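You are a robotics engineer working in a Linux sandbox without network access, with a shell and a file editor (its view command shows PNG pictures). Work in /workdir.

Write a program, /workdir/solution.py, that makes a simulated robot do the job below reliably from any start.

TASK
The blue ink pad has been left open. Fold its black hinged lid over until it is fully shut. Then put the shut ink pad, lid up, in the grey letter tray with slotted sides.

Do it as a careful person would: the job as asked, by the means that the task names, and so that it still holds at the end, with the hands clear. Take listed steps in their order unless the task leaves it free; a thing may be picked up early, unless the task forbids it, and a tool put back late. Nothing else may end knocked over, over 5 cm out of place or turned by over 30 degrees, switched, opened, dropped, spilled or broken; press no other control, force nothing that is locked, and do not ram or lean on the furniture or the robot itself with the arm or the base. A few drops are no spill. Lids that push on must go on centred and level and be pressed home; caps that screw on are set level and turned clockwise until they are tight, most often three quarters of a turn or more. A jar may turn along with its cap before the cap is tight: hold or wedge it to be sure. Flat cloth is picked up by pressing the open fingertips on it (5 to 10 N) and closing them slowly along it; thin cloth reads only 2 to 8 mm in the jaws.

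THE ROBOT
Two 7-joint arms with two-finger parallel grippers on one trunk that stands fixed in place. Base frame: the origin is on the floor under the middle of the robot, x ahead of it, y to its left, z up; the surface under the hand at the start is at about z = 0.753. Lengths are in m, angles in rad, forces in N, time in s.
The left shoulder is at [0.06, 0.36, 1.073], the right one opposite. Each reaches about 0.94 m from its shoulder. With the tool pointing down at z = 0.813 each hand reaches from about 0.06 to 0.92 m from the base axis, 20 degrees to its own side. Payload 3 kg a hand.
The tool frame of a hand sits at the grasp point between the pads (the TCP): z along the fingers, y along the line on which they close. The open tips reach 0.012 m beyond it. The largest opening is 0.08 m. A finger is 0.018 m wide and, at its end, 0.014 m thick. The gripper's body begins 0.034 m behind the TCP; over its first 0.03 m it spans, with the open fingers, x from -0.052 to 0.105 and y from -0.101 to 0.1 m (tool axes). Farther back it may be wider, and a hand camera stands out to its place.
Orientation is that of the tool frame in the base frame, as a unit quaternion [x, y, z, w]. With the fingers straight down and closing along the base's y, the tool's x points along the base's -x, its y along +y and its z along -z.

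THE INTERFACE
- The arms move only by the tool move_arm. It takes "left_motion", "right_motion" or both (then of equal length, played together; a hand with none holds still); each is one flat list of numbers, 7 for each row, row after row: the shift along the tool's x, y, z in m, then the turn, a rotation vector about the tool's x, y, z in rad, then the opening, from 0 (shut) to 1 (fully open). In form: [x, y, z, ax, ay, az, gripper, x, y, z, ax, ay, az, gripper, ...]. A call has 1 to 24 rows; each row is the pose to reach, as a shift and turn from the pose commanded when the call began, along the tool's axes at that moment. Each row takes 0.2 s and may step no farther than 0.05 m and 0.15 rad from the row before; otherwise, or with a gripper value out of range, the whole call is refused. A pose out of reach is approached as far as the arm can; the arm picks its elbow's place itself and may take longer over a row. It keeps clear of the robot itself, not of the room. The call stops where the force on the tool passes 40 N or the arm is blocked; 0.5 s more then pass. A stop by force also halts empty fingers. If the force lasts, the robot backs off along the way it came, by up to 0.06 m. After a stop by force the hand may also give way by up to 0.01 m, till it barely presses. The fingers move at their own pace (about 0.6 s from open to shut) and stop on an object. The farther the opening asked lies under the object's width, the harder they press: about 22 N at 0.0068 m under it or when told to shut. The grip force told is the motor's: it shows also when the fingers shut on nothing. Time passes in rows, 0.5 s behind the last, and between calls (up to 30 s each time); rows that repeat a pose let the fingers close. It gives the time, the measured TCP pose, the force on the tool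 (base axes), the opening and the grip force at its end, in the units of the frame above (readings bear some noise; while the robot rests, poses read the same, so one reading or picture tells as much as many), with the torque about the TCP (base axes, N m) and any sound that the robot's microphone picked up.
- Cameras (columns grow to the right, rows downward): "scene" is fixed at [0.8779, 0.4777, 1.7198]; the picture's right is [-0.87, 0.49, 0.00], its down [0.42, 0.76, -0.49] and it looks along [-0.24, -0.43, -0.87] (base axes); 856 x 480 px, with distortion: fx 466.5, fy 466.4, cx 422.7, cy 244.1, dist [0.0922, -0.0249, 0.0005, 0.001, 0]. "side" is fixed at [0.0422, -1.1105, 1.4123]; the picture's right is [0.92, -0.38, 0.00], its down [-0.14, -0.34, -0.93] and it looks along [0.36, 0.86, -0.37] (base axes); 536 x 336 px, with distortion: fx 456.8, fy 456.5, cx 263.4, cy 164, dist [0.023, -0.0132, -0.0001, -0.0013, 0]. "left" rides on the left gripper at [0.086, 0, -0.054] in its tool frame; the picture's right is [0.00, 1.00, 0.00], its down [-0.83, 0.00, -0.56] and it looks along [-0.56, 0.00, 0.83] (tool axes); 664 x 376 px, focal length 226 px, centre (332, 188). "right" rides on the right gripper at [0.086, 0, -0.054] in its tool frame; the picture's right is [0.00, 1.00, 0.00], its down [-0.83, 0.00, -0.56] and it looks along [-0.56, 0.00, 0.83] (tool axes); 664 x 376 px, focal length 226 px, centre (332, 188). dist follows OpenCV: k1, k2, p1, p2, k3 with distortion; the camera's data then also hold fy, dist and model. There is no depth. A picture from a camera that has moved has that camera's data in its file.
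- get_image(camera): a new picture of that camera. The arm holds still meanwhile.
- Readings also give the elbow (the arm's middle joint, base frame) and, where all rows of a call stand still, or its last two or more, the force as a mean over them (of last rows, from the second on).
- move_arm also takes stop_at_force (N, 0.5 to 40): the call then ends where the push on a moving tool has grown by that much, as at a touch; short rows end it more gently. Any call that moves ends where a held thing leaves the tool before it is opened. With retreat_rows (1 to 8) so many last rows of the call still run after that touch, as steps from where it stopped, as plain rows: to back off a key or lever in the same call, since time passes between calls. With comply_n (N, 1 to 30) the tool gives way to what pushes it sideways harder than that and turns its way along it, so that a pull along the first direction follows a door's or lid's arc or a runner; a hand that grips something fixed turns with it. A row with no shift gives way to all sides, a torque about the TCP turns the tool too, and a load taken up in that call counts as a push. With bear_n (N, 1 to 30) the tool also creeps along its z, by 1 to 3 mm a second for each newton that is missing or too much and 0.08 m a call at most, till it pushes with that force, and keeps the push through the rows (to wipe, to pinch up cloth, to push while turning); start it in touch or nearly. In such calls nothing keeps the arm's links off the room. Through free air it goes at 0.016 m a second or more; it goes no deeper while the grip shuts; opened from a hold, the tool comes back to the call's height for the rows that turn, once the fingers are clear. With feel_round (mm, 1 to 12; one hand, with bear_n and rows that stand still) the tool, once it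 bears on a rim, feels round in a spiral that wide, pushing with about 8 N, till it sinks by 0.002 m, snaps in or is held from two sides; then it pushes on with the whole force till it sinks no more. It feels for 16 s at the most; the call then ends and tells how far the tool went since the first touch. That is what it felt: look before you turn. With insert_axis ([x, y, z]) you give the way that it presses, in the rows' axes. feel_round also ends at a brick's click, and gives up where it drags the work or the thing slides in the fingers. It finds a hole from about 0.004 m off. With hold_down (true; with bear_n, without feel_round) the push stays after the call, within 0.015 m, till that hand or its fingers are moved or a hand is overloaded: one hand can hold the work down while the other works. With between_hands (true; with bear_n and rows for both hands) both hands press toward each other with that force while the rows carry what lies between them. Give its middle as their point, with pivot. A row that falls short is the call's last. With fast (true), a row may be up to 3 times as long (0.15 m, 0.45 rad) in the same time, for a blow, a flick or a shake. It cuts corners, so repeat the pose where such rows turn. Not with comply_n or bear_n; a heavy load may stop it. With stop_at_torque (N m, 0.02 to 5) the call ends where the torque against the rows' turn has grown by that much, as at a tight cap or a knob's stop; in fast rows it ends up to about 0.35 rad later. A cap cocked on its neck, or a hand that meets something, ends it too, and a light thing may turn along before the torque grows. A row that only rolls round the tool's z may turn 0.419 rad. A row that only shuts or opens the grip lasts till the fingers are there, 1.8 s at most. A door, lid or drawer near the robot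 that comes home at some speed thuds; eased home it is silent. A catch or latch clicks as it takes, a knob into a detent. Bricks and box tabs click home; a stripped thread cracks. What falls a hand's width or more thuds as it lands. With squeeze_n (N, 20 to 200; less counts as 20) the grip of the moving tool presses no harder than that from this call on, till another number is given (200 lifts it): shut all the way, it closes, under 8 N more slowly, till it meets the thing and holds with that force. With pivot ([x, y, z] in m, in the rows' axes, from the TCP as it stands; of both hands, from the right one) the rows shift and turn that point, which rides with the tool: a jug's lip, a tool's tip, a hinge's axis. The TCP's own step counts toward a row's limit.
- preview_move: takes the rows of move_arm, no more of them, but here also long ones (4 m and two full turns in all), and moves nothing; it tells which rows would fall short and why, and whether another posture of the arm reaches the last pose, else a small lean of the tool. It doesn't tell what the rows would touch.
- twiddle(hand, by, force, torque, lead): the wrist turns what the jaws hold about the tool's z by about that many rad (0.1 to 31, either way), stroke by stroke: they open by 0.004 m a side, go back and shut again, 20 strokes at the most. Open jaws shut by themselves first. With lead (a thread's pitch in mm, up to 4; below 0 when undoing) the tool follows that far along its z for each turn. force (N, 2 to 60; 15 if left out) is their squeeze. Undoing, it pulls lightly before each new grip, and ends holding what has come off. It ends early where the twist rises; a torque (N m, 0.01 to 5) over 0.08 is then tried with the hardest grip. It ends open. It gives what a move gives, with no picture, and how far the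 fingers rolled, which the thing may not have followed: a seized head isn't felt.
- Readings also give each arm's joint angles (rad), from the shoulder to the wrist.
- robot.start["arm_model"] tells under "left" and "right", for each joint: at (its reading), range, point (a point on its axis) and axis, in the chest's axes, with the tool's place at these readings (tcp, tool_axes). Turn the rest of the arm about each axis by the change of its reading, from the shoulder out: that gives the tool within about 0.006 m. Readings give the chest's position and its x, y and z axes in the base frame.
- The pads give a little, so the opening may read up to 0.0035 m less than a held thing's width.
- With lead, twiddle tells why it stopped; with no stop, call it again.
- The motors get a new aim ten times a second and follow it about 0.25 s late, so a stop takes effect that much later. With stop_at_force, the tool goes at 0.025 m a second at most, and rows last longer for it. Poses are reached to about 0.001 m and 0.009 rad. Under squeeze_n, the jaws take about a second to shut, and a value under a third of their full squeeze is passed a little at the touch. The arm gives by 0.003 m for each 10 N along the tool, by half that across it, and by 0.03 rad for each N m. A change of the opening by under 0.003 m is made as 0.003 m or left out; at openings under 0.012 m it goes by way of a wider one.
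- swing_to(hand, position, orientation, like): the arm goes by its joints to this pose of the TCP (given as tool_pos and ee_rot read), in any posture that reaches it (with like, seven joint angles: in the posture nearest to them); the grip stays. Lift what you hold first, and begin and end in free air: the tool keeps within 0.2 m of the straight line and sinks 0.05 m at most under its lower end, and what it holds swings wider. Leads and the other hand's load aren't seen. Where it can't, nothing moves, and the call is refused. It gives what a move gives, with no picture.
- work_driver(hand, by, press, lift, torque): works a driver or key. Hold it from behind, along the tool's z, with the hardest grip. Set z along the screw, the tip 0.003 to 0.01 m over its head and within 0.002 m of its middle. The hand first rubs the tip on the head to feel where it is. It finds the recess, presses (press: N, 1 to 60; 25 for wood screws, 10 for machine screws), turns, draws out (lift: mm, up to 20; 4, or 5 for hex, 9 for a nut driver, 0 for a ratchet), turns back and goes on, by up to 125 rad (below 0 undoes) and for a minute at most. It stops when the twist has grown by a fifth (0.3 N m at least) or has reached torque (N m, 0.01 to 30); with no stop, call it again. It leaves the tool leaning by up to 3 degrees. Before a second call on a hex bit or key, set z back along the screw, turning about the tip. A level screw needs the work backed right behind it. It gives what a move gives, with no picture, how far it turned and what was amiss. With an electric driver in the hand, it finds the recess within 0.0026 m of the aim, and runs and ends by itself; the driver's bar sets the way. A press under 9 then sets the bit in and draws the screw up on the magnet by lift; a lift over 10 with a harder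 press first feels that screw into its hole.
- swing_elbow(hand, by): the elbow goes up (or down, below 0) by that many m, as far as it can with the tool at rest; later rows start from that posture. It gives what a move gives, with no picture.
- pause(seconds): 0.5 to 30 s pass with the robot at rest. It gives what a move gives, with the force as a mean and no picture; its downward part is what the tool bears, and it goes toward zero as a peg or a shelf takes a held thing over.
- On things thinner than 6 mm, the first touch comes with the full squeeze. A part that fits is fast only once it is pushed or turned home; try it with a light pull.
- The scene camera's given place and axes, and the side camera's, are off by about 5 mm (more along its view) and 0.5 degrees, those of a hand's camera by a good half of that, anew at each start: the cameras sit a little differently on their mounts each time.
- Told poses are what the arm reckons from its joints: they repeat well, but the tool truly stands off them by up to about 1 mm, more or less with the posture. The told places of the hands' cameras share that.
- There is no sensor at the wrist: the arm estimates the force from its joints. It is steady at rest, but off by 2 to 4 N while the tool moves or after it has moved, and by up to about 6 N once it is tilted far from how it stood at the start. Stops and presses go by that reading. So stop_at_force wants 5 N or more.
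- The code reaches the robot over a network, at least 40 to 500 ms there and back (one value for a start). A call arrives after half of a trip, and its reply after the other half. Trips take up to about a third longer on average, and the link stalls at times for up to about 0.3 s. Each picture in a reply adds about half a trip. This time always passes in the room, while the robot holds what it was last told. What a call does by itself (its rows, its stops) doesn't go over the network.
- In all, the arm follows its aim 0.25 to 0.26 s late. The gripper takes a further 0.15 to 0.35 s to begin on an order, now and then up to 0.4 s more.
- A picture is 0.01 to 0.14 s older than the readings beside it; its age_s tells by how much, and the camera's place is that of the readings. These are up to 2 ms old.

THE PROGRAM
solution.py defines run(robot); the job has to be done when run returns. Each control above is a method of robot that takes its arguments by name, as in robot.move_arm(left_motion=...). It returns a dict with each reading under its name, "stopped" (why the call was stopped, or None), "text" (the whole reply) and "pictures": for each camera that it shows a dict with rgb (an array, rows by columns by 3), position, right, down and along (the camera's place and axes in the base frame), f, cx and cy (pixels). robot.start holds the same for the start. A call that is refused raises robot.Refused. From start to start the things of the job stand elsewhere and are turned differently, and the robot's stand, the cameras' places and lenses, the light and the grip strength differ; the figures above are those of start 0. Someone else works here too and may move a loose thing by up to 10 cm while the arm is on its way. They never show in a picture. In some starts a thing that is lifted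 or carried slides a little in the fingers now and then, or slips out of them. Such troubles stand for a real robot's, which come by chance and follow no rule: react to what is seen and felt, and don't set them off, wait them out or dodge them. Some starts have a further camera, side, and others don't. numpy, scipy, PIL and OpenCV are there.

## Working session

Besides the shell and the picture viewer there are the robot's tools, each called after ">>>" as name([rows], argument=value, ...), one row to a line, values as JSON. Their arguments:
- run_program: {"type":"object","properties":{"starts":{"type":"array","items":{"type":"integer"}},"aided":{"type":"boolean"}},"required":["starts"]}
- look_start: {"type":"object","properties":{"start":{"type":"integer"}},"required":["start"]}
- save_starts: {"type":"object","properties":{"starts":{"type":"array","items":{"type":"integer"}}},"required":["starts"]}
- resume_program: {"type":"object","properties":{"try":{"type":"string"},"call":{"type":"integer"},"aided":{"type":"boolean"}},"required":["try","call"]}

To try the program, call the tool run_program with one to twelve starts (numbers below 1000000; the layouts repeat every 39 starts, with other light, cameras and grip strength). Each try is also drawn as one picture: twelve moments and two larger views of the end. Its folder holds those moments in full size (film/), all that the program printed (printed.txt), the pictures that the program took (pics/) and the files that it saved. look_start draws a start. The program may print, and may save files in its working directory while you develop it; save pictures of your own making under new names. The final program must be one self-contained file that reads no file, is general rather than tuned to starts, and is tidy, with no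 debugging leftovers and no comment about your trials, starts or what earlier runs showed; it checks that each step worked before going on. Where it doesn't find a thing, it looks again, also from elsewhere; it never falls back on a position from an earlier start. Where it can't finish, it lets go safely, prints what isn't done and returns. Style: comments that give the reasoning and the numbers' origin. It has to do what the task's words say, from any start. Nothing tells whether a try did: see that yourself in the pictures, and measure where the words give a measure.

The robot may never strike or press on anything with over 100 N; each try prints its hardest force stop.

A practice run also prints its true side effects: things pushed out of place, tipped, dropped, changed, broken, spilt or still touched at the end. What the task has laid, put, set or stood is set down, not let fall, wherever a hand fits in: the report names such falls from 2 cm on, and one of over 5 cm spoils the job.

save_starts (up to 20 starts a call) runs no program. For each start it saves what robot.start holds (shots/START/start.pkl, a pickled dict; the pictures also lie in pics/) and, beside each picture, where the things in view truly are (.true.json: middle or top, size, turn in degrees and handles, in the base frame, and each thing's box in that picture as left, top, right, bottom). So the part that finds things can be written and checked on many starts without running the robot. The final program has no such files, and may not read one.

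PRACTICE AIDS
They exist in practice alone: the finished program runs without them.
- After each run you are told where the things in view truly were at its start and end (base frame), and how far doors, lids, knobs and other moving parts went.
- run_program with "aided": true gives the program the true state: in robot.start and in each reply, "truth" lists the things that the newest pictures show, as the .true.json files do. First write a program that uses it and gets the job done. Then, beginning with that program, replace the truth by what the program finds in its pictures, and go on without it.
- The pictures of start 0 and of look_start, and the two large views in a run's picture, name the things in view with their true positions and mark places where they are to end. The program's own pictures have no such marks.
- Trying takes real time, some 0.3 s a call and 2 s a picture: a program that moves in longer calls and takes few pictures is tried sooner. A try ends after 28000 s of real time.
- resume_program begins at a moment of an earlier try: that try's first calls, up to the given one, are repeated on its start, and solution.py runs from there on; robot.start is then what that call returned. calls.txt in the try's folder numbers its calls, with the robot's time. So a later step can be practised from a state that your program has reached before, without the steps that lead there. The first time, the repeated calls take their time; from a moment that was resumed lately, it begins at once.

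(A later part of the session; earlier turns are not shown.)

>>> run_program(starts=[1,4,5,14], aided=true)

```text
start 1: the program ran to its end; ended at 426 s after 282 calls; force stops 0; side effects: none; picture: runs/009_start1/film.png
truly, at the start (base frame, m): ink pad lid middle [0.699, -0.221, 0.794], turned to 125.2 degrees (shut 0.0, open 178.0); ink pad middle [0.714, -0.159, 0.765], turned 166.0 degrees; letter tray top [0.921, 0.23, 0.762], turned -136.0 degrees; loose order slip middle [0.716, 0.168, 0.758], its own corners [[0.653, 0.182, 0.758], [0.724, 0.105, 0.758], [0.778, 0.155, 0.758], [0.707, 0.232, 0.758]], 100% lying open; rubber stamp middle [0.691, 0.007, 0.797], turned -59.0 degrees; box lid middle [0.502, 0.493, 0.838], turned -49.0 degrees; loose job slip middle [0.789, -0.08, 0.758], its own corners [[0.727, -0.063, 0.758], [0.794, -0.145, 0.758], [0.851, -0.098, 0.758], [0.784, -0.016, 0.758]], 100% lying open; slip pad middle [0.848, 0.012, 0.762], turned -44.0 degrees; letter tray middle [0.921, 0.23, 0.79], turned -136.0 degrees
truly, at the end (base frame, m): ink pad lid middle [0.699, -0.221, 0.794], turned to 125.2 degrees (shut 0.0, open 178.0); ink pad middle [0.714, -0.159, 0.765], turned 166.0 degrees; letter tray top [0.921, 0.23, 0.762], turned -136.0 degrees; loose job slip middle [0.789, -0.08, 0.758], its own corners [[0.727, -0.063, 0.758], [0.794, -0.145, 0.758], [0.851, -0.098, 0.758], [0.784, -0.016, 0.758]], 100% lying open; pen middle [0.93, -0.263, 0.763], turned -64.0 degrees; rubber stamp middle [0.691, 0.007, 0.797], turned -59.0 degrees; pencil middle [0.966, -0.244, 0.761], turned -55.0 degrees; paper scrap middle [0.97, -0.361, 0.761], turned -138.0 degrees; slip pad middle [0.848, 0.012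, 0.762], turned -44.0 degrees; box lid middle [0.502, 0.493, 0.838], turned -49.0 degrees; eraser middle [1.052, -0.242, 0.763], turned -119.0 degrees
truly, parts that move: ink pad lid turns from 0 (shut) to 178 (open) degrees: 125.2 at the start, 125.2 to 125.2 on the way, 125.2 at the end; punch lever turns from 0 (shut) to 17 (open) degrees: -0 at the start, -0 to -0 on the way, -0 at the end; punch pins slides from 0 (shut) to 9 (open) mm: -0 at the start, -0 to -0 on the way, -0 at the end
Looking again: the ink pad is not where it was.
Looking again: the ink pad is not where it was.
Looking again: the ink pad is not where it was.
Looking again: the ink pad is not where it was.
Looking again: the ink pad is not where it was.
Looking again: the ink pad is not where it was.
Looking again: the ink pad is not where it was.
Looking again: the ink pad is not where it was.
Looking again: the ink pad is not where it was.
Looking again: the ink pad is not where it was.
Looking again: the ink pad is not where it was.
Looking again: the ink pad is not where it was.
Looking again: the ink pad is not where it was.
Looking again: the ink pad is not where it was.
Looking again: the ink pad is not where it was.
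Looking again: the ink pad is not where it was.
Looking again: the ink pad is not where it was.
Looking again: the ink pad is not where it was.
Looking again: the ink pad is not where it was.
Looking again: the ink pad is not where it was.
Looking again: the ink pad is not where it was.
Looking again: the ink pad is not where it was.
Looking again: the ink pad is not where it was.
Looking again: the ink pad is not where it was.
Looking again: the ink pad is not where it was.
Looking again: the ink pad is not where it was.
Looking again: the ink pad is not where it was.
Looking again: the ink pad is not where it was.
Looking again: the ink pad is not where it was.
Looking again: the ink pad is not where it was.
Looking again: the ink pad is not where it was.
Looking again: the ink pad is not where it was.
Looking again: the ink pad is not where it was.
Looking again: the ink pad is not where it was.
Looking again: the ink pad is not where it was.
Looking again: the ink pad is not where it was.
Looking again: the ink pad is not where it was.
Looking again: the ink pad is not where it was.
Looking again: the ink pad is not where it was.
Looking again: the ink pad is not where it was.
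Not done: the lid is not shut and the ink pad is not set down in the tray; too many steps went wrong.

start 4: the program ran to its end; ended at 576 s after 282 calls; force stops 0; side effects: none; picture: runs/009_start4/film.png
truly, at the start (base frame, m): ink pad lid middle [0.328, -0.005, 0.784], turned to 125.2 degrees (shut 0.0, open 178.0); ink pad middle [0.282, -0.05, 0.755], turned -46.0 degrees; letter tray top [0.863, 0.141, 0.752], turned -173.0 degrees; pen middle [0.569, -0.255, 0.753], turned -101.0 degrees; pencil middle [0.61, -0.263, 0.752], turned -92.0 degrees; eraser middle [0.678, -0.313, 0.754], turned -156.0 degrees; paper scrap middle [0.541, -0.358, 0.751], turned -176.0 degrees; loose order slip middle [0.662, 0.217, 0.748], its own corners [[0.62, 0.266, 0.748], [0.629, 0.162, 0.748], [0.703, 0.168, 0.748], [0.694, 0.273, 0.748]], 100% lying open; rubber stamp middle [0.544, 0.104, 0.787], turned -96.0 degrees; white tub middle [0.674, -0.474, 0.798], turned -172.0 degrees; paper scrap middle [0.76, -0.342, 0.749], turned -136.0 degrees; marker pen middle [0.836, -0.277, 0.757], turned -161.0 degrees; loose job slip middle [0.568, -0.025, 0.749], its own corners [[0.529, 0.026, 0.748], [0.533, -0.079, 0.748], [0.607, -0.076, 0.748], [0.603, 0.029, 0.748]], 100% lying open; slip pad middle [0.671, 0.012, 0.752], turned -81.0 degrees; letter tray middle [0.863, 0.141, 0.78], turned -173.0 degrees; punch lever middle [0.876, -0.114, 0.803], turned to -0.0 degrees (shut 0.0, open 17.0)
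truly, at the end (base frame, m): ink pad lid middle [0.328, -0.005, 0.784], turned to 125.2 degrees (shut 0.0, open 178.0); ink pad middle [0.282, -0.05, 0.755], turned -46.0 degrees; letter tray top [0.863, 0.141, 0.752], turned -173.0 degrees; rubber stamp middle [0.544, 0.104, 0.787], turned -96.0 degrees; loose job slip middle [0.568, -0.025, 0.749], its own corners [[0.529, 0.026, 0.748], [0.533, -0.079, 0.748], [0.607, -0.076, 0.748], [0.603, 0.029, 0.748]], 100% lying open; slip pad middle [0.671, 0.012, 0.752], turned -81.0 degrees; pen middle [0.569, -0.255, 0.753], turned -101.0 degrees; loose order slip middle [0.662, 0.217, 0.748], its own corners [[0.62, 0.266, 0.748], [0.629, 0.162, 0.748], [0.703, 0.168, 0.748], [0.694, 0.273, 0.748]], 100% lying open; pencil middle [0.61, -0.263, 0.752], turned -92.0 degrees; paper scrap middle [0.541, -0.358, 0.751], turned -176.0 degrees
truly, parts that move: ink pad lid turns from 0 (shut) to 178 (open) degrees: 125.2 at the start, 125.2 to 125.2 on the way, 125.2 at the end; punch lever turns from 0 (shut) to 17 (open) degrees: -0 at the start, -0 to -0 on the way, -0 at the end
Looking again: the ink pad is not where it was.
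Looking again: the ink pad is not where it was.
Looking again: the ink pad is not where it was.
Looking again: the ink pad is not where it was.
Looking again: the ink pad is not where it was.
Looking again: the ink pad is not where it was.
Looking again: the ink pad is not where it was.
Looking again: the ink pad is not where it was.
Looking again: the ink pad is not where it was.
Looking again: the ink pad is not where it was.
Looking again: the ink pad is not where it was.
Looking again: the ink pad is not where it was.
Looking again: the ink pad is not where it was.
Looking again: the ink pad is not where it was.
Looking again: the ink pad is not where it was.
Looking again: the ink pad is not where it was.
Looking again: the ink pad is not where it was.
Looking again: the ink pad is not where it was.
Looking again: the ink pad is not where it was.
Looking again: the ink pad is not where it was.
Looking again: the ink pad is not where it was.
Looking again: the ink pad is not where it was.
Looking again: the ink pad is not where it was.
Looking again: the ink pad is not where it was.
Looking again: the ink pad is not where it was.
Looking again: the ink pad is not where it was.
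Looking again: the ink pad is not where it was.
Looking again: the ink pad is not where it was.
Looking again: the ink pad is not where it was.
Looking again: the ink pad is not where it was.
Looking again: the ink pad is not where it was.
Looking again: the ink pad is not where it was.
Looking again: the ink pad is not where it was.
Looking again: the ink pad is not where it was.
Looking again: the ink pad is not where it was.
Looking again: the ink pad is not where it was.
Looking again: the ink pad is not where it was.
Looking again: the ink pad is not where it was.
Looking again: the ink pad is not where it was.
Looking again: the ink pad is not where it was.
Not done: the lid is not shut and the ink pad is not set down in the tray; too many steps went wrong.

start 5: the program ran to its end; ended at 446 s after 294 calls; force stops 0; side effects: none; picture: runs/009_start5/film.png
truly, at the start (base frame, m): ink pad lid middle [0.397, -0.088, 0.783], turned to 125.2 degrees (shut 0.0, open 178.0); ink pad middle [0.407, -0.151, 0.754], turned 9.0 degrees; letter tray top [0.874, 0.183, 0.751], turned -173.0 degrees; rubber stamp middle [0.557, 0.143, 0.786], turned -96.0 degrees; loose order slip middle [0.673, 0.258, 0.747], its own corners [[0.631, 0.306, 0.747], [0.641, 0.202, 0.747], [0.715, 0.209, 0.747], [0.705, 0.314, 0.747]], 100% lying open; loose job slip middle [0.582, 0.015, 0.747], its own corners [[0.542, 0.066, 0.747], [0.547, -0.039, 0.747], [0.621, -0.036, 0.747], [0.616, 0.069, 0.747]], 100% lying open; white tub middle [0.692, -0.433, 0.797], turned -172.0 degrees; slip pad middle [0.684, 0.053, 0.751], turned -81.0 degrees; paper scrap middle [0.558, -0.318, 0.75], turned -176.0 degrees; pen middle [0.584, -0.216, 0.752], turned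 -101.0 degrees; eraser middle [0.694, -0.272, 0.753], turned -156.0 degrees; hand brush middle [0.738, -0.568, 0.765], turned -176.0 degrees; pencil middle [0.625, -0.222, 0.751], turned -92.0 degrees; paper scrap middle [0.564, -0.634, 0.749], turned -177.0 degrees; paper scrap middle [0.777, -0.301, 0.748], turned -136.0 degrees; paper scrap middle [0.57, -0.672, 0.75], turned -166.0 degrees
truly, at the end (base frame, m): ink pad lid middle [0.397, -0.088, 0.783], turned to 125.2 degrees (shut 0.0, open 178.0); ink pad middle [0.407, -0.151, 0.754], turned 9.0 degrees; letter tray top [0.874, 0.183, 0.751], turned -173.0 degrees; loose job slip middle [0.582, 0.015, 0.747], its own corners [[0.542, 0.066, 0.747], [0.547, -0.039, 0.747], [0.621, -0.036, 0.747], [0.616, 0.069, 0.747]], 100% lying open; rubber stamp middle [0.557, 0.143, 0.786], turned -96.0 degrees; pen middle [0.584, -0.216, 0.752], turned -101.0 degrees; pencil middle [0.625, -0.222, 0.751], turned -92.0 degrees; slip pad middle [0.684, 0.053, 0.751], turned -81.0 degrees; paper scrap middle [0.558, -0.318, 0.75], turned -176.0 degrees; eraser middle [0.694, -0.272, 0.753], turned -156.0 degrees; loose order slip middle [0.673, 0.258, 0.747], its own corners [[0.631, 0.306, 0.747], [0.641, 0.202, 0.747], [0.715, 0.209, 0.747], [0.705, 0.314, 0.747]], 100% lying open
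truly, parts that move: ink pad lid turns from 0 (shut) to 178 (open) degrees: 125.2 at the start, 125.2 to 125.2 on the way, 125.2 at the end
Looking again: the ink pad is not where it was.
Looking again: the ink pad is not where it was.
Looking again: the ink pad is not where it was.
Looking again: the ink pad is not where it was.
Looking again: the ink pad is not where it was.
Looking again: the ink pad is not where it was.
Looking again: the ink pad is not where it was.
Looking again: the ink pad is not where it was.
Looking again: the ink pad is not where it was.
Looking again: the ink pad is not where it was.
Looking again: the ink pad is not where it was.
Looking again: the ink pad is not where it was.
Looking again: the ink pad is not where it was.
Looking again: the ink pad is not where it was.
Looking again: the ink pad is not where it was.
Looking again: the ink pad is not where it was.
Looking again: the ink pad is not where it was.
Looking again: the ink pad is not where it was.
Looking again: the ink pad is not where it was.
Looking again: the ink pad is not where it was.
Looking again: the ink pad is not where it was.
Looking again: the ink pad is not where it was.
Looking again: the ink pad is not where it was.
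Looking again: the ink pad is not where it was.
Looking again: the ink pad is not where it was.
Looking again: the ink pad is not where it was.
Looking again: the ink pad is not where it was.
Looking again: the ink pad is not where it was.
Looking again: the ink pad is not where it was.
Looking again: the ink pad is not where it was.
Looking again: the ink pad is not where it was.
Looking again: the ink pad is not where it was.
Looking again: the ink pad is not where it was.
Looking again: the ink pad is not where it was.
Looking again: the ink pad is not where it was.
Looking again: the ink pad is not where it was.
Looking again: the ink pad is not where it was.
Looking again: the ink pad is not where it was.
Looking again: the ink pad is not where it was.
Looking again: the ink pad is not where it was.
Not done: the lid is not shut and the ink pad is not set down in the tray; too many steps went wrong.

start 14: the program ran to its end; ended at 622 s after 296 calls; force stops 2, the hardest at 40 N; side effects: none; picture: runs/009_start14/film.png
truly, at the start (base frame, m): ink pad lid middle [0.537, -0.157, 0.791], turned to 125.2 degrees (shut 0.0, open 178.0); ink pad middle [0.568, -0.212, 0.761], turned 30.0 degrees; letter tray top [0.827, 0.34, 0.758], turned -133.0 degrees; rubber stamp middle [0.606, 0.107, 0.793], turned -56.0 degrees; loose order slip middle [0.624, 0.27, 0.755], its own corners [[0.561, 0.281, 0.755], [0.635, 0.206, 0.755], [0.687, 0.259, 0.755], [0.613, 0.333, 0.755]], 100% lying open; loose job slip middle [0.707, 0.024, 0.755], its own corners [[0.645, 0.038, 0.755], [0.715, -0.04, 0.755], [0.77, 0.01, 0.755], [0.7, 0.088, 0.755]], 100% lying open; slip pad middle [0.762, 0.119, 0.758], turned -41.0 degrees
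truly, at the end (base frame, m): ink pad lid middle [0.62, -0.304, 0.759], turned to 178.0 degrees (shut 0.0, open 178.0); ink pad middle [0.656, -0.369, 0.761], turned 29.0 degrees; letter tray top [0.827, 0.34, 0.758], turned -133.0 degrees; pen middle [0.856, -0.152, 0.759], turned -61.0 degrees; loose job slip middle [0.707, 0.024, 0.755], its own corners [[0.645, 0.038, 0.755], [0.715, -0.04, 0.755], [0.77, 0.01, 0.755], [0.7, 0.088, 0.755]], 100% lying open; paper scrap middle [0.9, -0.249, 0.757], turned -136.0 degrees; pencil middle [0.892, -0.132, 0.758], turned -52.0 degrees; rubber stamp middle [0.606, 0.107, 0.793], turned -56.0 degrees; box lid middle [0.397, 0.585, 0.834], turned -46.0 degrees; eraser middle [0.977, -0.126, 0.76], turned -116.0 degrees; slip pad middle [0.762, 0.119, 0.758], turned -41.0 degrees
truly, parts that move: ink pad lid turns from 0 (shut) to 178 (open) degrees: 125.2 at the start, 117.9 to 178 on the way, 178 at the end
Looking again: the fingers met something behind the lid.
Looking again: the fingers met something behind the lid.
Looking again: the fingers met something behind the lid.
Looking again: the fingers met something behind the lid.
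Looking again: the fingers met something behind the lid.
Looking again: the fingers met something behind the lid.
Looking again: the fingers met something behind the lid.
Looking again: the fingers met something behind the lid.
Looking again: the fingers met something behind the lid.
Looking again: the fingers met something behind the lid.
Looking again: the fingers met something behind the lid.
Looking again: the fingers met something behind the lid.
Looking again: the fingers met something behind the lid.
Looking again: the fingers met something behind the lid.
Looking again: the fingers met something behind the lid.
Looking again: the fingers met something behind the lid.
Looking again: the fingers met something behind the lid.
Looking again: the fingers met something behind the lid.
Looking again: the fingers met something behind the lid.
Looking again: the fingers met something behind the lid.
Looking again: the fingers met something behind the lid.
Looking again: the fingers met something behind the lid.
Looking again: the fingers met something behind the lid.
Looking again: the fingers met something behind the lid.
Looking again: the fingers met something behind the lid.
Looking again: the fingers met something behind the lid.
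Looking again: the fingers met something behind the lid.
Looking again: the fingers met something behind the lid.
Looking again: the fingers met something behind the lid.
Looking again: the fingers met something behind the lid.
Looking again: the fingers met something behind the lid.
Looking again: the fingers met something behind the lid.
Looking again: the fingers met something behind the lid.
Looking again: the fingers met something behind the lid.
Looking again: the fingers met something behind the lid.
Looking again: the fingers met something behind the lid.
Looking again: the fingers met something behind the lid.
Looking again: the fingers met something behind the lid.
Not done: the lid is not shut and the ink pad is not set down in the tray; too many steps went wrong.
```

```bash
cd /workdir && wc -l src/*.py && cat src/a_head.py src/b_view.py
```

```text
   71 src/a_head.py
  240 src/b_view.py
  153 src/c_things.py
  166 src/d_arm.py
  423 src/e_job.py
 1053 total
"""Fold the ink pad's lid shut, then put the pad, lid up, in the letter tray.

The pad and the tray are found by fitting their outlines to the pictures. The
fingertips sweep the lid round its hinge and press it home. The shut pad is then
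taken by its long sides and set down on the tray's floor by touch. Each round of
the main loop starts from a fresh look, so a pad that was moved, or that slipped
out of the fingers, is simply taken up again from where it now lies.

Units are m, rad and N, in the base frame unless said otherwise.
"""
from collections import namedtuple
from itertools import product

import cv2
import numpy as np
from scipy import ndimage
from scipy.spatial.transform import Rotation

UP = np.array([0.0, 0.0, 1.0])
DEG = np.pi / 180

# The desk's top as specified; it is good to 0.01 m and only seeds the search.
DESK_GUESS = 0.75

# The ink pad's measured shape. Its x runs along the hinge, its y towards the
# hinge, and its origin is the middle of its underside.
PAD_SIZE = np.array([0.110, 0.072])
FELT_SIZE = np.array([0.100, 0.062])
FELT_TOP = 0.014
HINGE = np.array([0.0, 0.037, 0.0096])
LID_LENGTH = 0.073                      # from the hinge to the free edge
SHUT_TOP = 0.0172
LID_DEPTH = SHUT_TOP - HINGE[2]

# The tray's measured shape. Its x runs across it, from one slotted wall to the other.
TRAY_SIZE = np.array([0.252, 0.342])    # over the rim
TRAY_WALL = 0.004
TRAY_FLOOR = 0.004
TRAY_RIM = 0.065
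SLOTS = (np.arange(12) - 5.5) * 0.024   # their middles along the wall
SLOT_WIDTH, SLOT_LOW, SLOT_HIGH = 0.011, 0.018, 0.050

# A thing's pose is an array of these seven numbers; LID is the lid's opening angle.
X, Y, Z, YAW, PITCH, ROLL, LID = range(7)


def pose_of(x=0.0, y=0.0, z=0.0, yaw=0.0, pitch=0.0, roll=0.0, lid=0.0):
    return np.array([x, y, z, yaw, pitch, roll, lid])


def axes_of(pose):
    return Rotation.from_euler("ZYX", pose[YAW:LID]).as_matrix()


def heading(angle):
    return np.array([np.cos(angle), np.sin(angle), 0.0])


def bearing(vector):
    return np.arctan2(vector[1], vector[0])


def wrap(angle, period=2 * np.pi):
    return (angle + period / 2) % period - period / 2


def apart(a, b):
    """The distance between two places as seen from above."""
    return np.hypot(a[0] - b[0], a[1] - b[1])


# ---------------------------------------------------------------------------
# Pictures and outline fitting
# ---------------------------------------------------------------------------

class Box(namedtuple("Box", "middle axes half")):
    def entry(self, eye, points):
        """Where the sight line to each point enters the box (1 at the point), or inf."""
        origin = (eye - self.middle) @ self.axes
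        way = (points - eye) @ self.axes + 1e-12
        a, b = (-np.asarray(self.half) - origin) / way, (self.half - origin) / way
        near, far = np.minimum(a, b).max(-1), np.maximum(a, b).min(-1)
        return np.where((near < far) & (far > 0), near, np.inf)

    def outline(self, eye):
        """The edges in pieces of about 2 cm, and which lie on the outline seen from eye."""
        half, local_eye = np.asarray(self.half), (eye - self.middle) @ self.axes
        ends, shown = [], []
        for k, s, t in product(range(3), (-1, 1), (-1, 1)):
            i, j = (k + 1) % 3, (k + 2) % 3
            count = round(half[k] / 0.01 - 0.4)
            line = np.zeros((count + 1, 3))
            line[:, k] = np.linspace(-half[k], half[k], count + 1)
            line[:, i], line[:, j] = s * half[i], t * half[j]
            ends += zip(line[:-1], line[1:])
            shown += [(s * local_eye[i] > half[i]) != (t * local_eye[j] > half[j])] * count
        return self.middle + np.array(ends) @ self.axes.T, np.array(shown)


class View:
    """A picture with its camera.

    Pixels are kept as log brightness, log(blue/green) and log(green/red): a shadow,
    however deep, changes the last two little, and a step in any of them does not
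    depend on the exposure.
    """

    def __init__(self, picture):
        self.eye = np.array(picture["position"], float)
        self.axes = np.array([picture["right"], picture["down"], picture["along"]], float)
        self.focal = np.array([picture["f"], picture.get("fy", picture["f"])])
        self.centre = np.array([picture["cx"], picture["cy"]]) - 0.5
        self.dist = picture.get("dist")
        # The offset of 3 grey levels keeps the grain in black areas from dominating.
        rgb = cv2.GaussianBlur(np.asarray(picture["rgb"], np.float32), (0, 0), 0.6) + 3
        light = rgb.mean(2)
        self.pixels = np.log(np.dstack([light / np.median(light), rgb[..., 2] / rgb[..., 1],
                                        rgb[..., 1] / rgb[..., 0]]))
        self.clear = np.ones(light.shape, np.float32)

    def project(self, points):
        """Column and row of each point; far outside the picture if it is behind the camera."""
        q = (points - self.eye) @ self.axes.T
        depth = np.maximum(q[..., 2], 1e-3)
        x, y = q[..., 0] / depth, q[..., 1] / depth
        if self.dist is not None:
            k1, k2, p1, p2, k3 = self.dist
            r = np.minimum(x * x + y * y, 2.0)      # the polynomial folds back beyond this
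            gain = 1 + r * (k1 + r * (k2 + r * k3))
            x, y = (x * gain + 2 * p1 * x * y + p2 * (r + 2 * x * x),
                    y * gain + 2 * p2 * x * y + p1 * (r + 2 * y * y))
        return np.clip(np.stack([x, y], -1) * self.focal + self.centre, -9999, 9999)

    def read(self, at):
        """The colours at a 2-D array of picture places, and whether each is in sight."""
        at = at.astype(np.float32)
        colours = cv2.remap(self.pixels, at, None, cv2.INTER_LINEAR,
                            borderMode=cv2.BORDER_REPLICATE)
        return colours, cv2.remap(self.clear, at, None, cv2.INTER_LINEAR) > 0.99

    def hide(self, boxes):
        """Mark what these boxes cover as out of sight (hand cameras: no distortion)."""
        rows, columns = np.indices(self.clear.shape)
        flat = (np.dstack([columns, rows]) - self.centre) / self.focal
        points = self.eye + np.dstack([flat, np.ones(rows.shape)]) @ self.axes
        for box in boxes:
            self.clear[np.isfinite(box.entry(self.eye, points))] = 0


# Kinds of edge: how much it counts that the inner side is darker, lighter, bluer,
# cooler or warmer than the outer. Colour steps are small, so they weigh more.
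BLACK_EDGE = (1.0, 0.4, 0.0, 2.0, 0.3)
FELT_EDGE = (0.0, 0.0, 2.0, 0.0, 0.0)
GREY_EDGE = (0.6, 1.0, 0.0, 2.0, 0.0)
SLOT_EDGE = (1.0, 0.0, 0.0, 0.0, 2.0)
SEAM_EDGE = (1.0, 0.0, 0.0, 0.0, 0.0)

# Pieces of a thing's edges: their two ends, a point on their inner side, their
# kind, and whether the camera can see them.
Edges = namedtuple("Edges", "ends inner kind shown")


def edges_of(ends, inner, kind, shown=True):
    count = len(ends)
    return Edges(np.asarray(ends), np.broadcast_to(inner, (count, 3)),
                 np.broadcast_to(kind, (count, 5)), np.broadcast_to(shown, count))


def joined(parts):
    return Edges(*map(np.concatenate, zip(*parts)))


def contrast(step, kind):
    """The strength of a colour step (inner minus outer) for this kind of edge."""
    light, blue, cool = step[..., 0], step[..., 1], step[..., 1] + step[..., 2]
    terms = (-light, light, blue, cool, -cool)
    return np.sqrt(sum((w * np.maximum(t, 0)) ** 2 for w, t in zip(kind, terms)))


def saturate(strength):
    """Into 0..1, so that many faint pieces of edge count for more than one glaring one."""
    return strength / (strength + 0.25)


def ramp(value, zero, one):
    return np.clip((value - zero) / (one - zero), 0, 1)


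def like_felt(c):
    """Ink blue has log(B/G) over 0.5; sky blue and teal differ by their log(G/R)."""
    return ramp(c[..., 1], 0.25, 0.45) * ramp(c[..., 1] - c[..., 2], 0.1, 0.3)


def like_lid(c):
    """Black plastic is neutral to cool, and no brighter than its gloss makes it."""
    cool = c[..., 1] + c[..., 2]
    return ramp(cool, -0.25, -0.03) * ramp(cool, 0.8, 0.5) * ramp(c[..., 0], 1.0, 0.2)


def like_tray(c):
    """The tray's grey has log(B/G) of 0.08 to 0.2 and log(G/R) near 0.04."""
    return (ramp(abs(c[..., 1] - 0.14), 0.17, 0.07) * ramp(abs(c[..., 2] - 0.04), 0.2, 0.09)
            * ramp(abs(c[..., 0] - 0.1), 1.4, 0.7))


SEARCH = np.arange(-40, 40.1, 0.5)      # px across an edge in which it is looked for


def edge_profiles(view, model, pose, spread):
    """For each piece of edge in sight: how edge-like the picture is at each offset
    across it, and how far each spread in the pose moves it that way, in px."""
    edges = model(pose, view.eye)
    ends = view.project(edges.ends)
    middle, run = ends.mean(1), ends[:, 1] - ends[:, 0]
    length = np.linalg.norm(run, axis=1)
    use = edges.shown & view.read(ends)[1].all(1) & (length > 2)
    if not use.any():
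        return np.zeros((0, len(SEARCH))), np.zeros((0, np.count_nonzero(spread)))
    middle, run = middle[use], run[use]
    normal = run[:, ::-1] * (1, -1) / length[use, None]
    normal *= np.sign(((view.project(edges.inner[use]) - middle) * normal).sum(1))[:, None]

    across = middle[:, None] + SEARCH[:, None] * normal[:, None]
    reads = [view.read(across + t * run[:, None]) for t in np.linspace(-0.45, 0.45, 13)]
    colours = np.mean([r[0] for r in reads], 0)
    # Brightness is stepped linearly, since its log would draw a blurred edge to the dark side.
    colours[..., 0] = np.exp(colours[..., 0])
    step = ndimage.correlate1d(colours, np.array([-1, -2, -2, -1, 0, 1, 2, 2, 1]) / 6, 1)
    step[..., 0] /= 0.7 * ndimage.maximum_filter1d(colours[..., 0], 21, 1)
    strength = contrast(step, edges.kind[use].T[..., None])
    # Soft shadow borders and gloss make broad humps; keep only what is under 7 px wide.
    strength -= ndimage.grey_opening(strength, (1, 15))
    strength *= np.all([r[1] for r in reads], 0)

    moves = [((view.project(model(pose + 0.1 * change, view.eye).ends[use]).mean(1) - middle)
              * normal).sum(1) / 0.1 for change in np.diag(spread)[spread > 0]]
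    return saturate(strength), np.transpose(moves)


def fit(views, model, pose, spread):
    """The pose, within about the spread of the given one, at which the model's edges
    best meet those in the pictures, and how well they do (0 to 1)."""
    pose, score, free = np.array(pose, float), 0.0, spread > 0
    draws = np.random.default_rng(0).normal(size=(1500, free.sum()))
    draws[0] = 0
    for widths in ((0.7, 0.35, 0.15, 0.05), (0.2, 0.07, 0.02)):
        profiles, moves = map(np.concatenate,
                              zip(*(edge_profiles(v, model, pose, spread) for v in views)))
        if len(profiles) < 4:
            return pose, 0.0
        best = np.zeros(free.sum())
        for width in widths:
            # Peaks are widened to the spacing of the trial poses, so none is missed.
            slack = 1 + 2 * int(0.3 * width * np.median(np.linalg.norm(moves, axis=1)))
            table = ndimage.maximum_filter1d(profiles, slack, 1)
            trials = best + width * draws
            at = np.clip((trials @ moves.T - SEARCH[0]) / 0.5, 0, len(SEARCH) - 1.001)
            pieces, low = np.arange(len(table)), at.astype(int)
            scores = (table[pieces, low] * (1 - at % 1) + table[pieces, low + 1] * (at % 1)).mean(1)
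            pick = np.argmax(scores - 0.003 * (trials ** 2).sum(1))
            best, score = trials[pick], scores[pick]
        pose[free] += best * spread[free]
    return pose, score


def find_rectangles(views, middle, reach, cell, size, kind, likeness, count):
    """The best places within reach of middle for a level rectangle at middle's height,
    as (score, x, y, yaw): edges along its four sides and the right colour within."""
    line = np.arange(-reach - size.max() / 2, reach + size.max() / 2, cell)
    along, across = np.meshgrid(line, line, indexing="ij")
    cells = np.round(size / cell).astype(int)
    # Cameras disagree by up to 0.015 m on where a thing is.
    slack = np.ones((1 + 2 * round(0.012 / cell) * (len(views) > 1),) * 2, np.uint8)
    maps = []
    for view in views:
        colours, clear = view.read(view.project(middle + np.dstack([along, across, 0 * along])))
        colours = cv2.GaussianBlur(colours, (0, 0), 0.6)
        maps.append((colours, np.float32(np.dstack([clear, clear * likeness(colours)]))))

    found = []
    for yaw in np.arange(0, 180, 4) * DEG:
        x = along * np.cos(yaw) - across * np.sin(yaw)
        y = along * np.sin(yaw) + across * np.cos(yaw)
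        at = np.float32((np.dstack([y, x]) - line[0]) / cell)
        total = 0
        for pair in maps:
            colours, cover = (cv2.remap(m, at, None, cv2.INTER_LINEAR) for m in pair)
            clear = cv2.erode(cover[..., 0], np.ones((3, 3), np.uint8))[..., None]
            sides = 0
            for axis in (0, 1):
                order = 1 - 2 * axis
                step = clear * (np.roll(colours, -1, axis) - np.roll(colours, 1, axis))
                step = cv2.blur(step, (7, 1)[::order])
                for sign in (1, -1):
                    side = cv2.blur(saturate(contrast(sign * step, kind)),
                                    (int(cells[1 - axis]), 1)[::order])
                    sides += np.sqrt(abs(np.roll(side, sign * round(cells[axis] / 2), axis)))
            inside = cv2.blur(cover[..., 1], (int(cells[1]), int(cells[0])))
            total += cv2.dilate((sides / 4) ** 2 * inside, slack) + 0.01 * sides * inside
        total[np.hypot(along, across) > reach] = 0
        peaks = np.flatnonzero((total == cv2.dilate(total, np.ones((15, 15), np.uint8)))
                               & (total > 0.03))
        found += [(total.flat[i], middle[0] + x.flat[i], middle[1] + y.flat[i], yaw) for i in peaks]

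    best = []
    for one in sorted(found, reverse=True):
        if len(best) < count and all(apart(one[1:], b[1:]) > size.min() / 3 for b in best):
            best.append(one)
    return best
```

```bash
cd /workdir && cat src/c_things.py src/d_arm.py
```

```text
# ---------------------------------------------------------------------------
# The things in the pictures
# ---------------------------------------------------------------------------

# The seam between a fully open finger's light shank and its black rubber tip, in
# the tool frame: down the side that faces the camera, then across the top.
SEAM = np.array([[[0.009, 0.0485, 0.011], [0.009, 0.0485, -0.006]],
                 [[0.009, 0.0475, -0.006], [-0.009, 0.0475, -0.006]]])


def finger_model(tcp, tool):
    """The seams of both fingers, as they seem to lie if the camera sits off its told
    place by pose[:3] in the tool's axes."""
    def model(pose, _eye):
        ends = np.concatenate([SEAM, SEAM * (1, -1, 1)])
        inner = ends.mean(1) * (1, 0.9, 1)
        return edges_of(tcp + (ends - pose[:3]) @ tool.T, tcp + (inner - pose[:3]) @ tool.T,
                        SEAM_EDGE)
    return model


def pad_boxes(pose):
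    """The pad's base, felt and lid."""
    axes = axes_of(pose)
    swung = axes @ Rotation.from_rotvec([-pose[LID], 0, 0]).as_matrix()
    rim = HINGE[2]
    return (Box(pose[:3] + axes[:, 2] * rim / 2, axes, np.r_[PAD_SIZE, rim] / 2),
            Box(pose[:3] + axes[:, 2] * (rim + FELT_TOP) / 2, axes,
                np.r_[FELT_SIZE, FELT_TOP - rim] / 2),
            Box(pose[:3] + axes @ HINGE + swung @ (0, -HINGE[1], LID_DEPTH / 2), swung,
                np.r_[PAD_SIZE, LID_DEPTH] / 2))


def open_model(pose, eye):
    base, felt, lid = pad_boxes(pose)
    ends, shown = felt.outline(eye)
    parts = [edges_of(ends, felt.middle, FELT_EDGE, shown & (lid.entry(eye, ends).min(1) > 1))]
    # Where black lies against black there is no edge to see.
    for box, other in ((base, lid), (lid, base)):
        ends, shown = box.outline(eye)
        alone = np.isinf(other._replace(half=other.half + 0.003).entry(eye, ends.mean(1)))
        parts.append(edges_of(ends, box.middle, BLACK_EDGE, shown & alone))
    return joined(parts)


def shut_box(pose):
    axes = axes_of(pose)
    return Box(pose[:3] + axes[:, 2] * SHUT_TOP / 2, axes, np.r_[PAD_SIZE, SHUT_TOP] / 2)


def shut_model(pose, eye):
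    box = shut_box(pose)
    ends, shown = box.outline(eye)
    return edges_of(ends, box.middle, BLACK_EDGE, shown)


def tray_model(pose, eye):
    """The rim's outer edge, and the slots of a wall that is seen from within. One end
    has no rim, but which is not known; its pieces just find nothing."""
    axes = axes_of(pose)
    local_eye = (eye - pose[:3]) @ axes
    half_x, half_y = TRAY_SIZE / 2
    parts = []
    for side in (-1, 1):
        for line in (np.linspace((side * half_x, -half_y, TRAY_RIM), (side * half_x, half_y, TRAY_RIM), 13),
                     np.linspace((-half_x, side * half_y, TRAY_RIM), (half_x, side * half_y, TRAY_RIM), 11)):
            parts.append(edges_of(np.stack([line[:-1], line[1:]], 1), TRAY_RIM * UP, GREY_EDGE))
        x = side * (half_x - TRAY_WALL)
        for edge in (-SLOT_WIDTH / 2, SLOT_WIDTH / 2):
            parts.append(edges_of([[(x, y + edge, SLOT_LOW), (x, y + edge, SLOT_HIGH)] for y in SLOTS],
                                  [(x, y, (SLOT_LOW + SLOT_HIGH) / 2) for y in SLOTS],
                                  SLOT_EDGE, side * (x - local_eye[0]) > 0.25 * local_eye[2]))
    local = joined(parts)
    return local._replace(ends=pose[:3] + local.ends @ axes.T, inner=pose[:3] + local.inner @ axes.T)


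def face_colours(view, box, blind=None):
    """Colours of the parts of a box's top face that are in sight and not behind blind."""
    grid = np.dstack(np.meshgrid(np.linspace(-0.85, 0.85, 12), np.linspace(-0.8, 0.8, 8), [1.0]))
    points = box.middle + (grid * box.half) @ box.axes.T
    colours, clear = view.read(view.project(points))
    if blind is not None:
        clear &= blind.entry(view.eye, points) > 1
    return colours[clear]


def share(likeness, colours):
    """The share of the colours that are as they should be; 1 where none is seen."""
    return (likeness(colours).sum() + 1) / (len(colours) + 1)


def fit_open_pad(views, pose, spread):
    pose, score = fit(views, open_model, pose, spread)
    _, felt, lid = pad_boxes(pose)
    return pose, (score * share(like_felt, face_colours(views[-1], felt, lid))
                  * share(like_lid, face_colours(views[-1], lid)))


def fit_shut_pad(view, pose, spread):
    pose, score = fit([view], shut_model, pose, spread)
    colours = face_colours(view, shut_box(pose))
    return pose, score * share(like_lid, colours) * (len(colours) > 40)


def best_of(fits):
    return max(fits, key=lambda one: one[1], default=(None, 0.0))


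def search_open_pad(view, middle, reach):
    """The open pad within reach of middle. The felt gives its place; which long side
    bears the lid, and at what angle, is settled by trying them."""
    spread = pose_of(0.005, 0.005, 0.008, 4 * DEG, lid=15 * DEG)
    places = find_rectangles([view], middle + FELT_TOP * UP, reach, 0.002, FELT_SIZE,
                             FELT_EDGE, like_felt, 1)
    return best_of(fit_open_pad([view], pose_of(x, y, middle[2], yaw + flip, lid=lid * DEG), spread)
                   for _, x, y, yaw in places for flip in (0, np.pi) for lid in (60, 90, 120, 150))


def search_shut_pad(view, middle, reach):
    spread = pose_of(0.005, 0.005, 0.006, 4 * DEG)
    places = find_rectangles([view], middle + SHUT_TOP * UP, reach, 0.002, PAD_SIZE,
                             BLACK_EDGE, like_lid, 3)
    return best_of(fit_shut_pad(view, pose_of(x, y, middle[2], yaw), spread)
                   for _, x, y, yaw in places)


def fit_tray(view, pose, slack):
    pose, score = fit([view], tray_model, pose, pose_of(slack, slack, 0.003, slack / 0.25))
    floor = Box(pose[:3], axes_of(pose), np.r_[TRAY_SIZE / 2, TRAY_FLOOR])
    colours = face_colours(view, floor)
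    return pose, score * share(like_tray, colours) * ramp(len(colours), 0, 40)


def search_tray(views, middle, reach):
    """The tray within reach of middle: the grey rectangle whose rim and slots fit best
    over all views. Returns each view's fit of it."""
    places = find_rectangles(views, middle + TRAY_RIM * UP, reach, 0.006, TRAY_SIZE,
                             GREY_EDGE, like_tray, 2)
    # A wall's foot or its row of slots can pass for the rim, some 0.05 m off.
    fits = [[best_of(fit_tray(view, pose_of(x + dx, y + dy, middle[2], yaw), 0.018)
                     for dx, dy in product((-0.035, 0, 0.035), repeat=2)) for view in views]
            for _, x, y, yaw in places]
    return max(fits, key=lambda each: sum(score for _, score in each), default=[])


def bare_desk(view, cells):
    """Which of a grid of points on the desk show plain wood: warm, and with no edge."""
    colours, clear = view.read(view.project(cells))
    colours = cv2.GaussianBlur(colours, (0, 0), 1)
    slope = np.hypot(*np.gradient(colours[..., 0]))
    return clear & (colours[..., 1] + colours[..., 2] < -0.1) & (colours[..., 0] < 0.8) & (slope < 0.08)


# ---------------------------------------------------------------------------
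# The arms
# ---------------------------------------------------------------------------

# A hand's pose is (x, y, z, yaw, tilt). The jaws always close level. Yaw is the
# bearing of the tool's x, the camera's side; tilt swings the fingers from straight
# down towards that side, which lifts the camera.
TILT = 4

TIP = 0.012                             # the fingertips reach this far beyond the TCP
FINGER_HALF = 0.009
JAWS = 0.08
CAMERA = np.array([0.086, 0.0, -0.054])

# From the arm model: the wrist's centre lies this far behind and beside the TCP,
# and gets at most 0.719 m from the shoulder.
WRIST_BEHIND, WRIST_BESIDE = 0.207, 0.088
EASY_REACH, FULL_REACH = 0.70, 0.712

# The TCP's height over the desk on the way. The tallest things there are 0.1 m high.
TRAVEL_HEIGHT = 0.14


class Setback(Exception):
    """A step did not work; look again and go on from what is seen."""


class Stuck(Exception):
    """The job cannot be finished."""


def hand_at(point, yaw, tilt):
    return np.r_[point[:3], yaw, tilt]


def raised(hand, by):
    return hand + (0, 0, by, 0, 0)


def tool_axes(hand):
    ahead, tilt = heading(hand[YAW]), hand[TILT]
    x = ahead * np.cos(tilt) + UP * np.sin(tilt)
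    z = ahead * np.sin(tilt) - UP * np.cos(tilt)
    return np.column_stack([x, np.cross(z, x), z])


class Arm:
    def __init__(self, robot, name):
        self.robot, self.name = robot, name
        self.side = 1 if name == "left" else -1
        self.shoulder = np.add(robot.start["chest position"],
                               robot.start["arm_model"][name]["point"][0])
        self.jaws = 1.0
        self.clicked = False
        self.mount_fits = []
        self.take(robot.start)

    def take(self, reply):
        tcp = np.array(reply[f"{self.name}_tool_pos"])
        self.axes = Rotation.from_quat(reply[f"{self.name}_ee_rot"]).as_matrix()
        self.hand = self.unwound(hand_at(tcp, bearing(self.axes[:, 1]) + np.pi / 2,
                                         np.arctan2(self.axes[2, 0], -self.axes[2, 2])))
        self.opening = reply[f"{self.name}_opening"]
        self.force = np.array(reply[f"{self.name}_contact_force"])
        self.clicked |= any(line.startswith("heard") and "click" in line
                            for line in reply["text"].splitlines())

    def holds_pad(self):
        """The soft tips make the opening read up to 0.0035 m under the true width."""
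        return self.jaws == 0 and abs(self.opening - PAD_SIZE[1]) < 0.005

    def roll(self, hand):
        """About how far the last joint is from mid-range, where the camera faces the
        shoulder less 45 degrees. It goes 2.86 rad either way."""
        return wrap(hand[YAW] - bearing(self.shoulder - hand[:3]) + self.side * np.pi / 4)

    def unwound(self, hand):
        """The same pose with the yaw counted so that turning to it avoids the joint's stop."""
        middle = bearing(hand[:3] - self.shoulder) + np.pi - self.side * np.pi / 4
        return hand_at(hand, middle + self.roll(hand), hand[TILT])

    def stretch(self, hand):
        """The distance from shoulder to wrist that this pose needs."""
        z = tool_axes(hand)[:, 2]
        back = self.shoulder - hand[:3] + WRIST_BEHIND * z
        return np.hypot(back @ z, np.linalg.norm(back - (back @ z) * z) - WRIST_BESIDE)

    def strain(self, *hands, reach=EASY_REACH):
        """0 for poses at ease, 1 to 2 near the joints' limits, inf beyond them."""
        worst = 0.0
        for hand in hands:
            stretch, roll = self.stretch(hand), abs(self.roll(hand)) / 2.5
            if not 0.27 < stretch < reach or roll > 1:
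                return np.inf
            worst = max(worst, ((stretch - 0.5) / 0.2) ** 2 + roll ** 4)
        return worst

    def send(self, rows, **options):
        flat = [float(value) for row in rows for value in (*row, self.jaws)]
        reply = self.robot.move_arm(**{f"{self.name}_motion": flat}, **options)
        self.take(reply)
        return not reply["stopped"]

    def move(self, *hands, step=0.04, **options):
        """Go through these poses by at most step a row. False if stopped on the way."""
        path, last = [], self.hand
        for hand in map(self.unwound, hands):
            change = hand - last
            count = np.ceil(max(np.linalg.norm(change[:3]) / step, np.linalg.norm(change[3:]) / 0.13, 1))
            path += list(np.linspace(last, hand, int(count) + 1)[1:])
            last = hand
        loaded = self.holds_pad()
        for first in range(0, len(path), 24):
            if np.linalg.norm(path[first][:3] - self.hand[:3]) > step + 0.008:
                return False
            rows = [np.r_[(hand[:3] - self.hand[:3]) @ self.axes,
                          Rotation.from_matrix(self.axes.T @ tool_axes(hand)).as_rotvec()]
                    for hand in path[first:first + 24]]
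            if not self.send(rows, **options) or (loaded and not self.holds_pad()):
                return False
        return True

    def creep(self, hand):
        """Move at 4 mm/s, so that the arm's lag adds little force. True at a touch."""
        return not self.move(hand, step=0.0008, stop_at_force=6)

    def stay(self, rows, **options):
        return self.send([np.zeros(6)] * rows, **options)

    def set_jaws(self, jaws):
        self.jaws = jaws
        self.stay(2, squeeze_n=45)

    def is_at(self, hand):
        error = self.unwound(hand) - self.hand
        return np.linalg.norm(error[:3]) < 0.006 and np.linalg.norm(error[3:]) < 0.04

    def travel(self, hand, height):
        """Go to a pose by way of this height, with the jaws empty."""
        over = [raised(h, max(height - h[Z], 0)) for h in (self.hand, hand)]
        if not self.move(*over) or not self.is_at(over[1]):
            # A straight line can run a joint into its stop where another posture gets there.
            self.take(self.robot.swing_to(
                hand=self.name, position=over[1][:3].tolist(),
                orientation=Rotation.from_matrix(tool_axes(hand)).as_quat().tolist()))
        if not self.is_at(hand) and not (self.move(hand, step=0.02) and self.is_at(hand)):
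            raise Setback(f"the {self.name} hand did not get where it was sent")

    def look(self, picture=None):
        """A view from the hand. Its camera sits some millimetres off its told place, more
        than the jaws have to spare round the pad; the open fingers show by how much."""
        view = View(picture or self.robot.get_image(camera=self.name)["pictures"][self.name])
        tcp = self.hand[:3]
        if self.opening > JAWS - 0.001 and len(self.mount_fits) < 4:
            self.mount_fits.append(best_of(
                fit([view], finger_model(tcp, self.axes), pose_of(*guess), pose_of(*[0.006] * 3))
                for guess in product((-0.005, 0.005), repeat=3)))
        if self.mount_fits:
            view.eye += self.axes @ best_of(self.mount_fits)[0][:3]
        fingers = [((0, side * (self.opening / 2 + out), z), half) for side in (-1, 1)
                   for out, z, half in ((0.008, 0.002, (0.01, 0.007, 0.011)),
                                        (0.017, -0.025, (0.012, 0.013, 0.018)))]
        view.hide([Box(tcp + self.axes @ at, self.axes, np.array(half)) for at, half in fingers])
        return view
```

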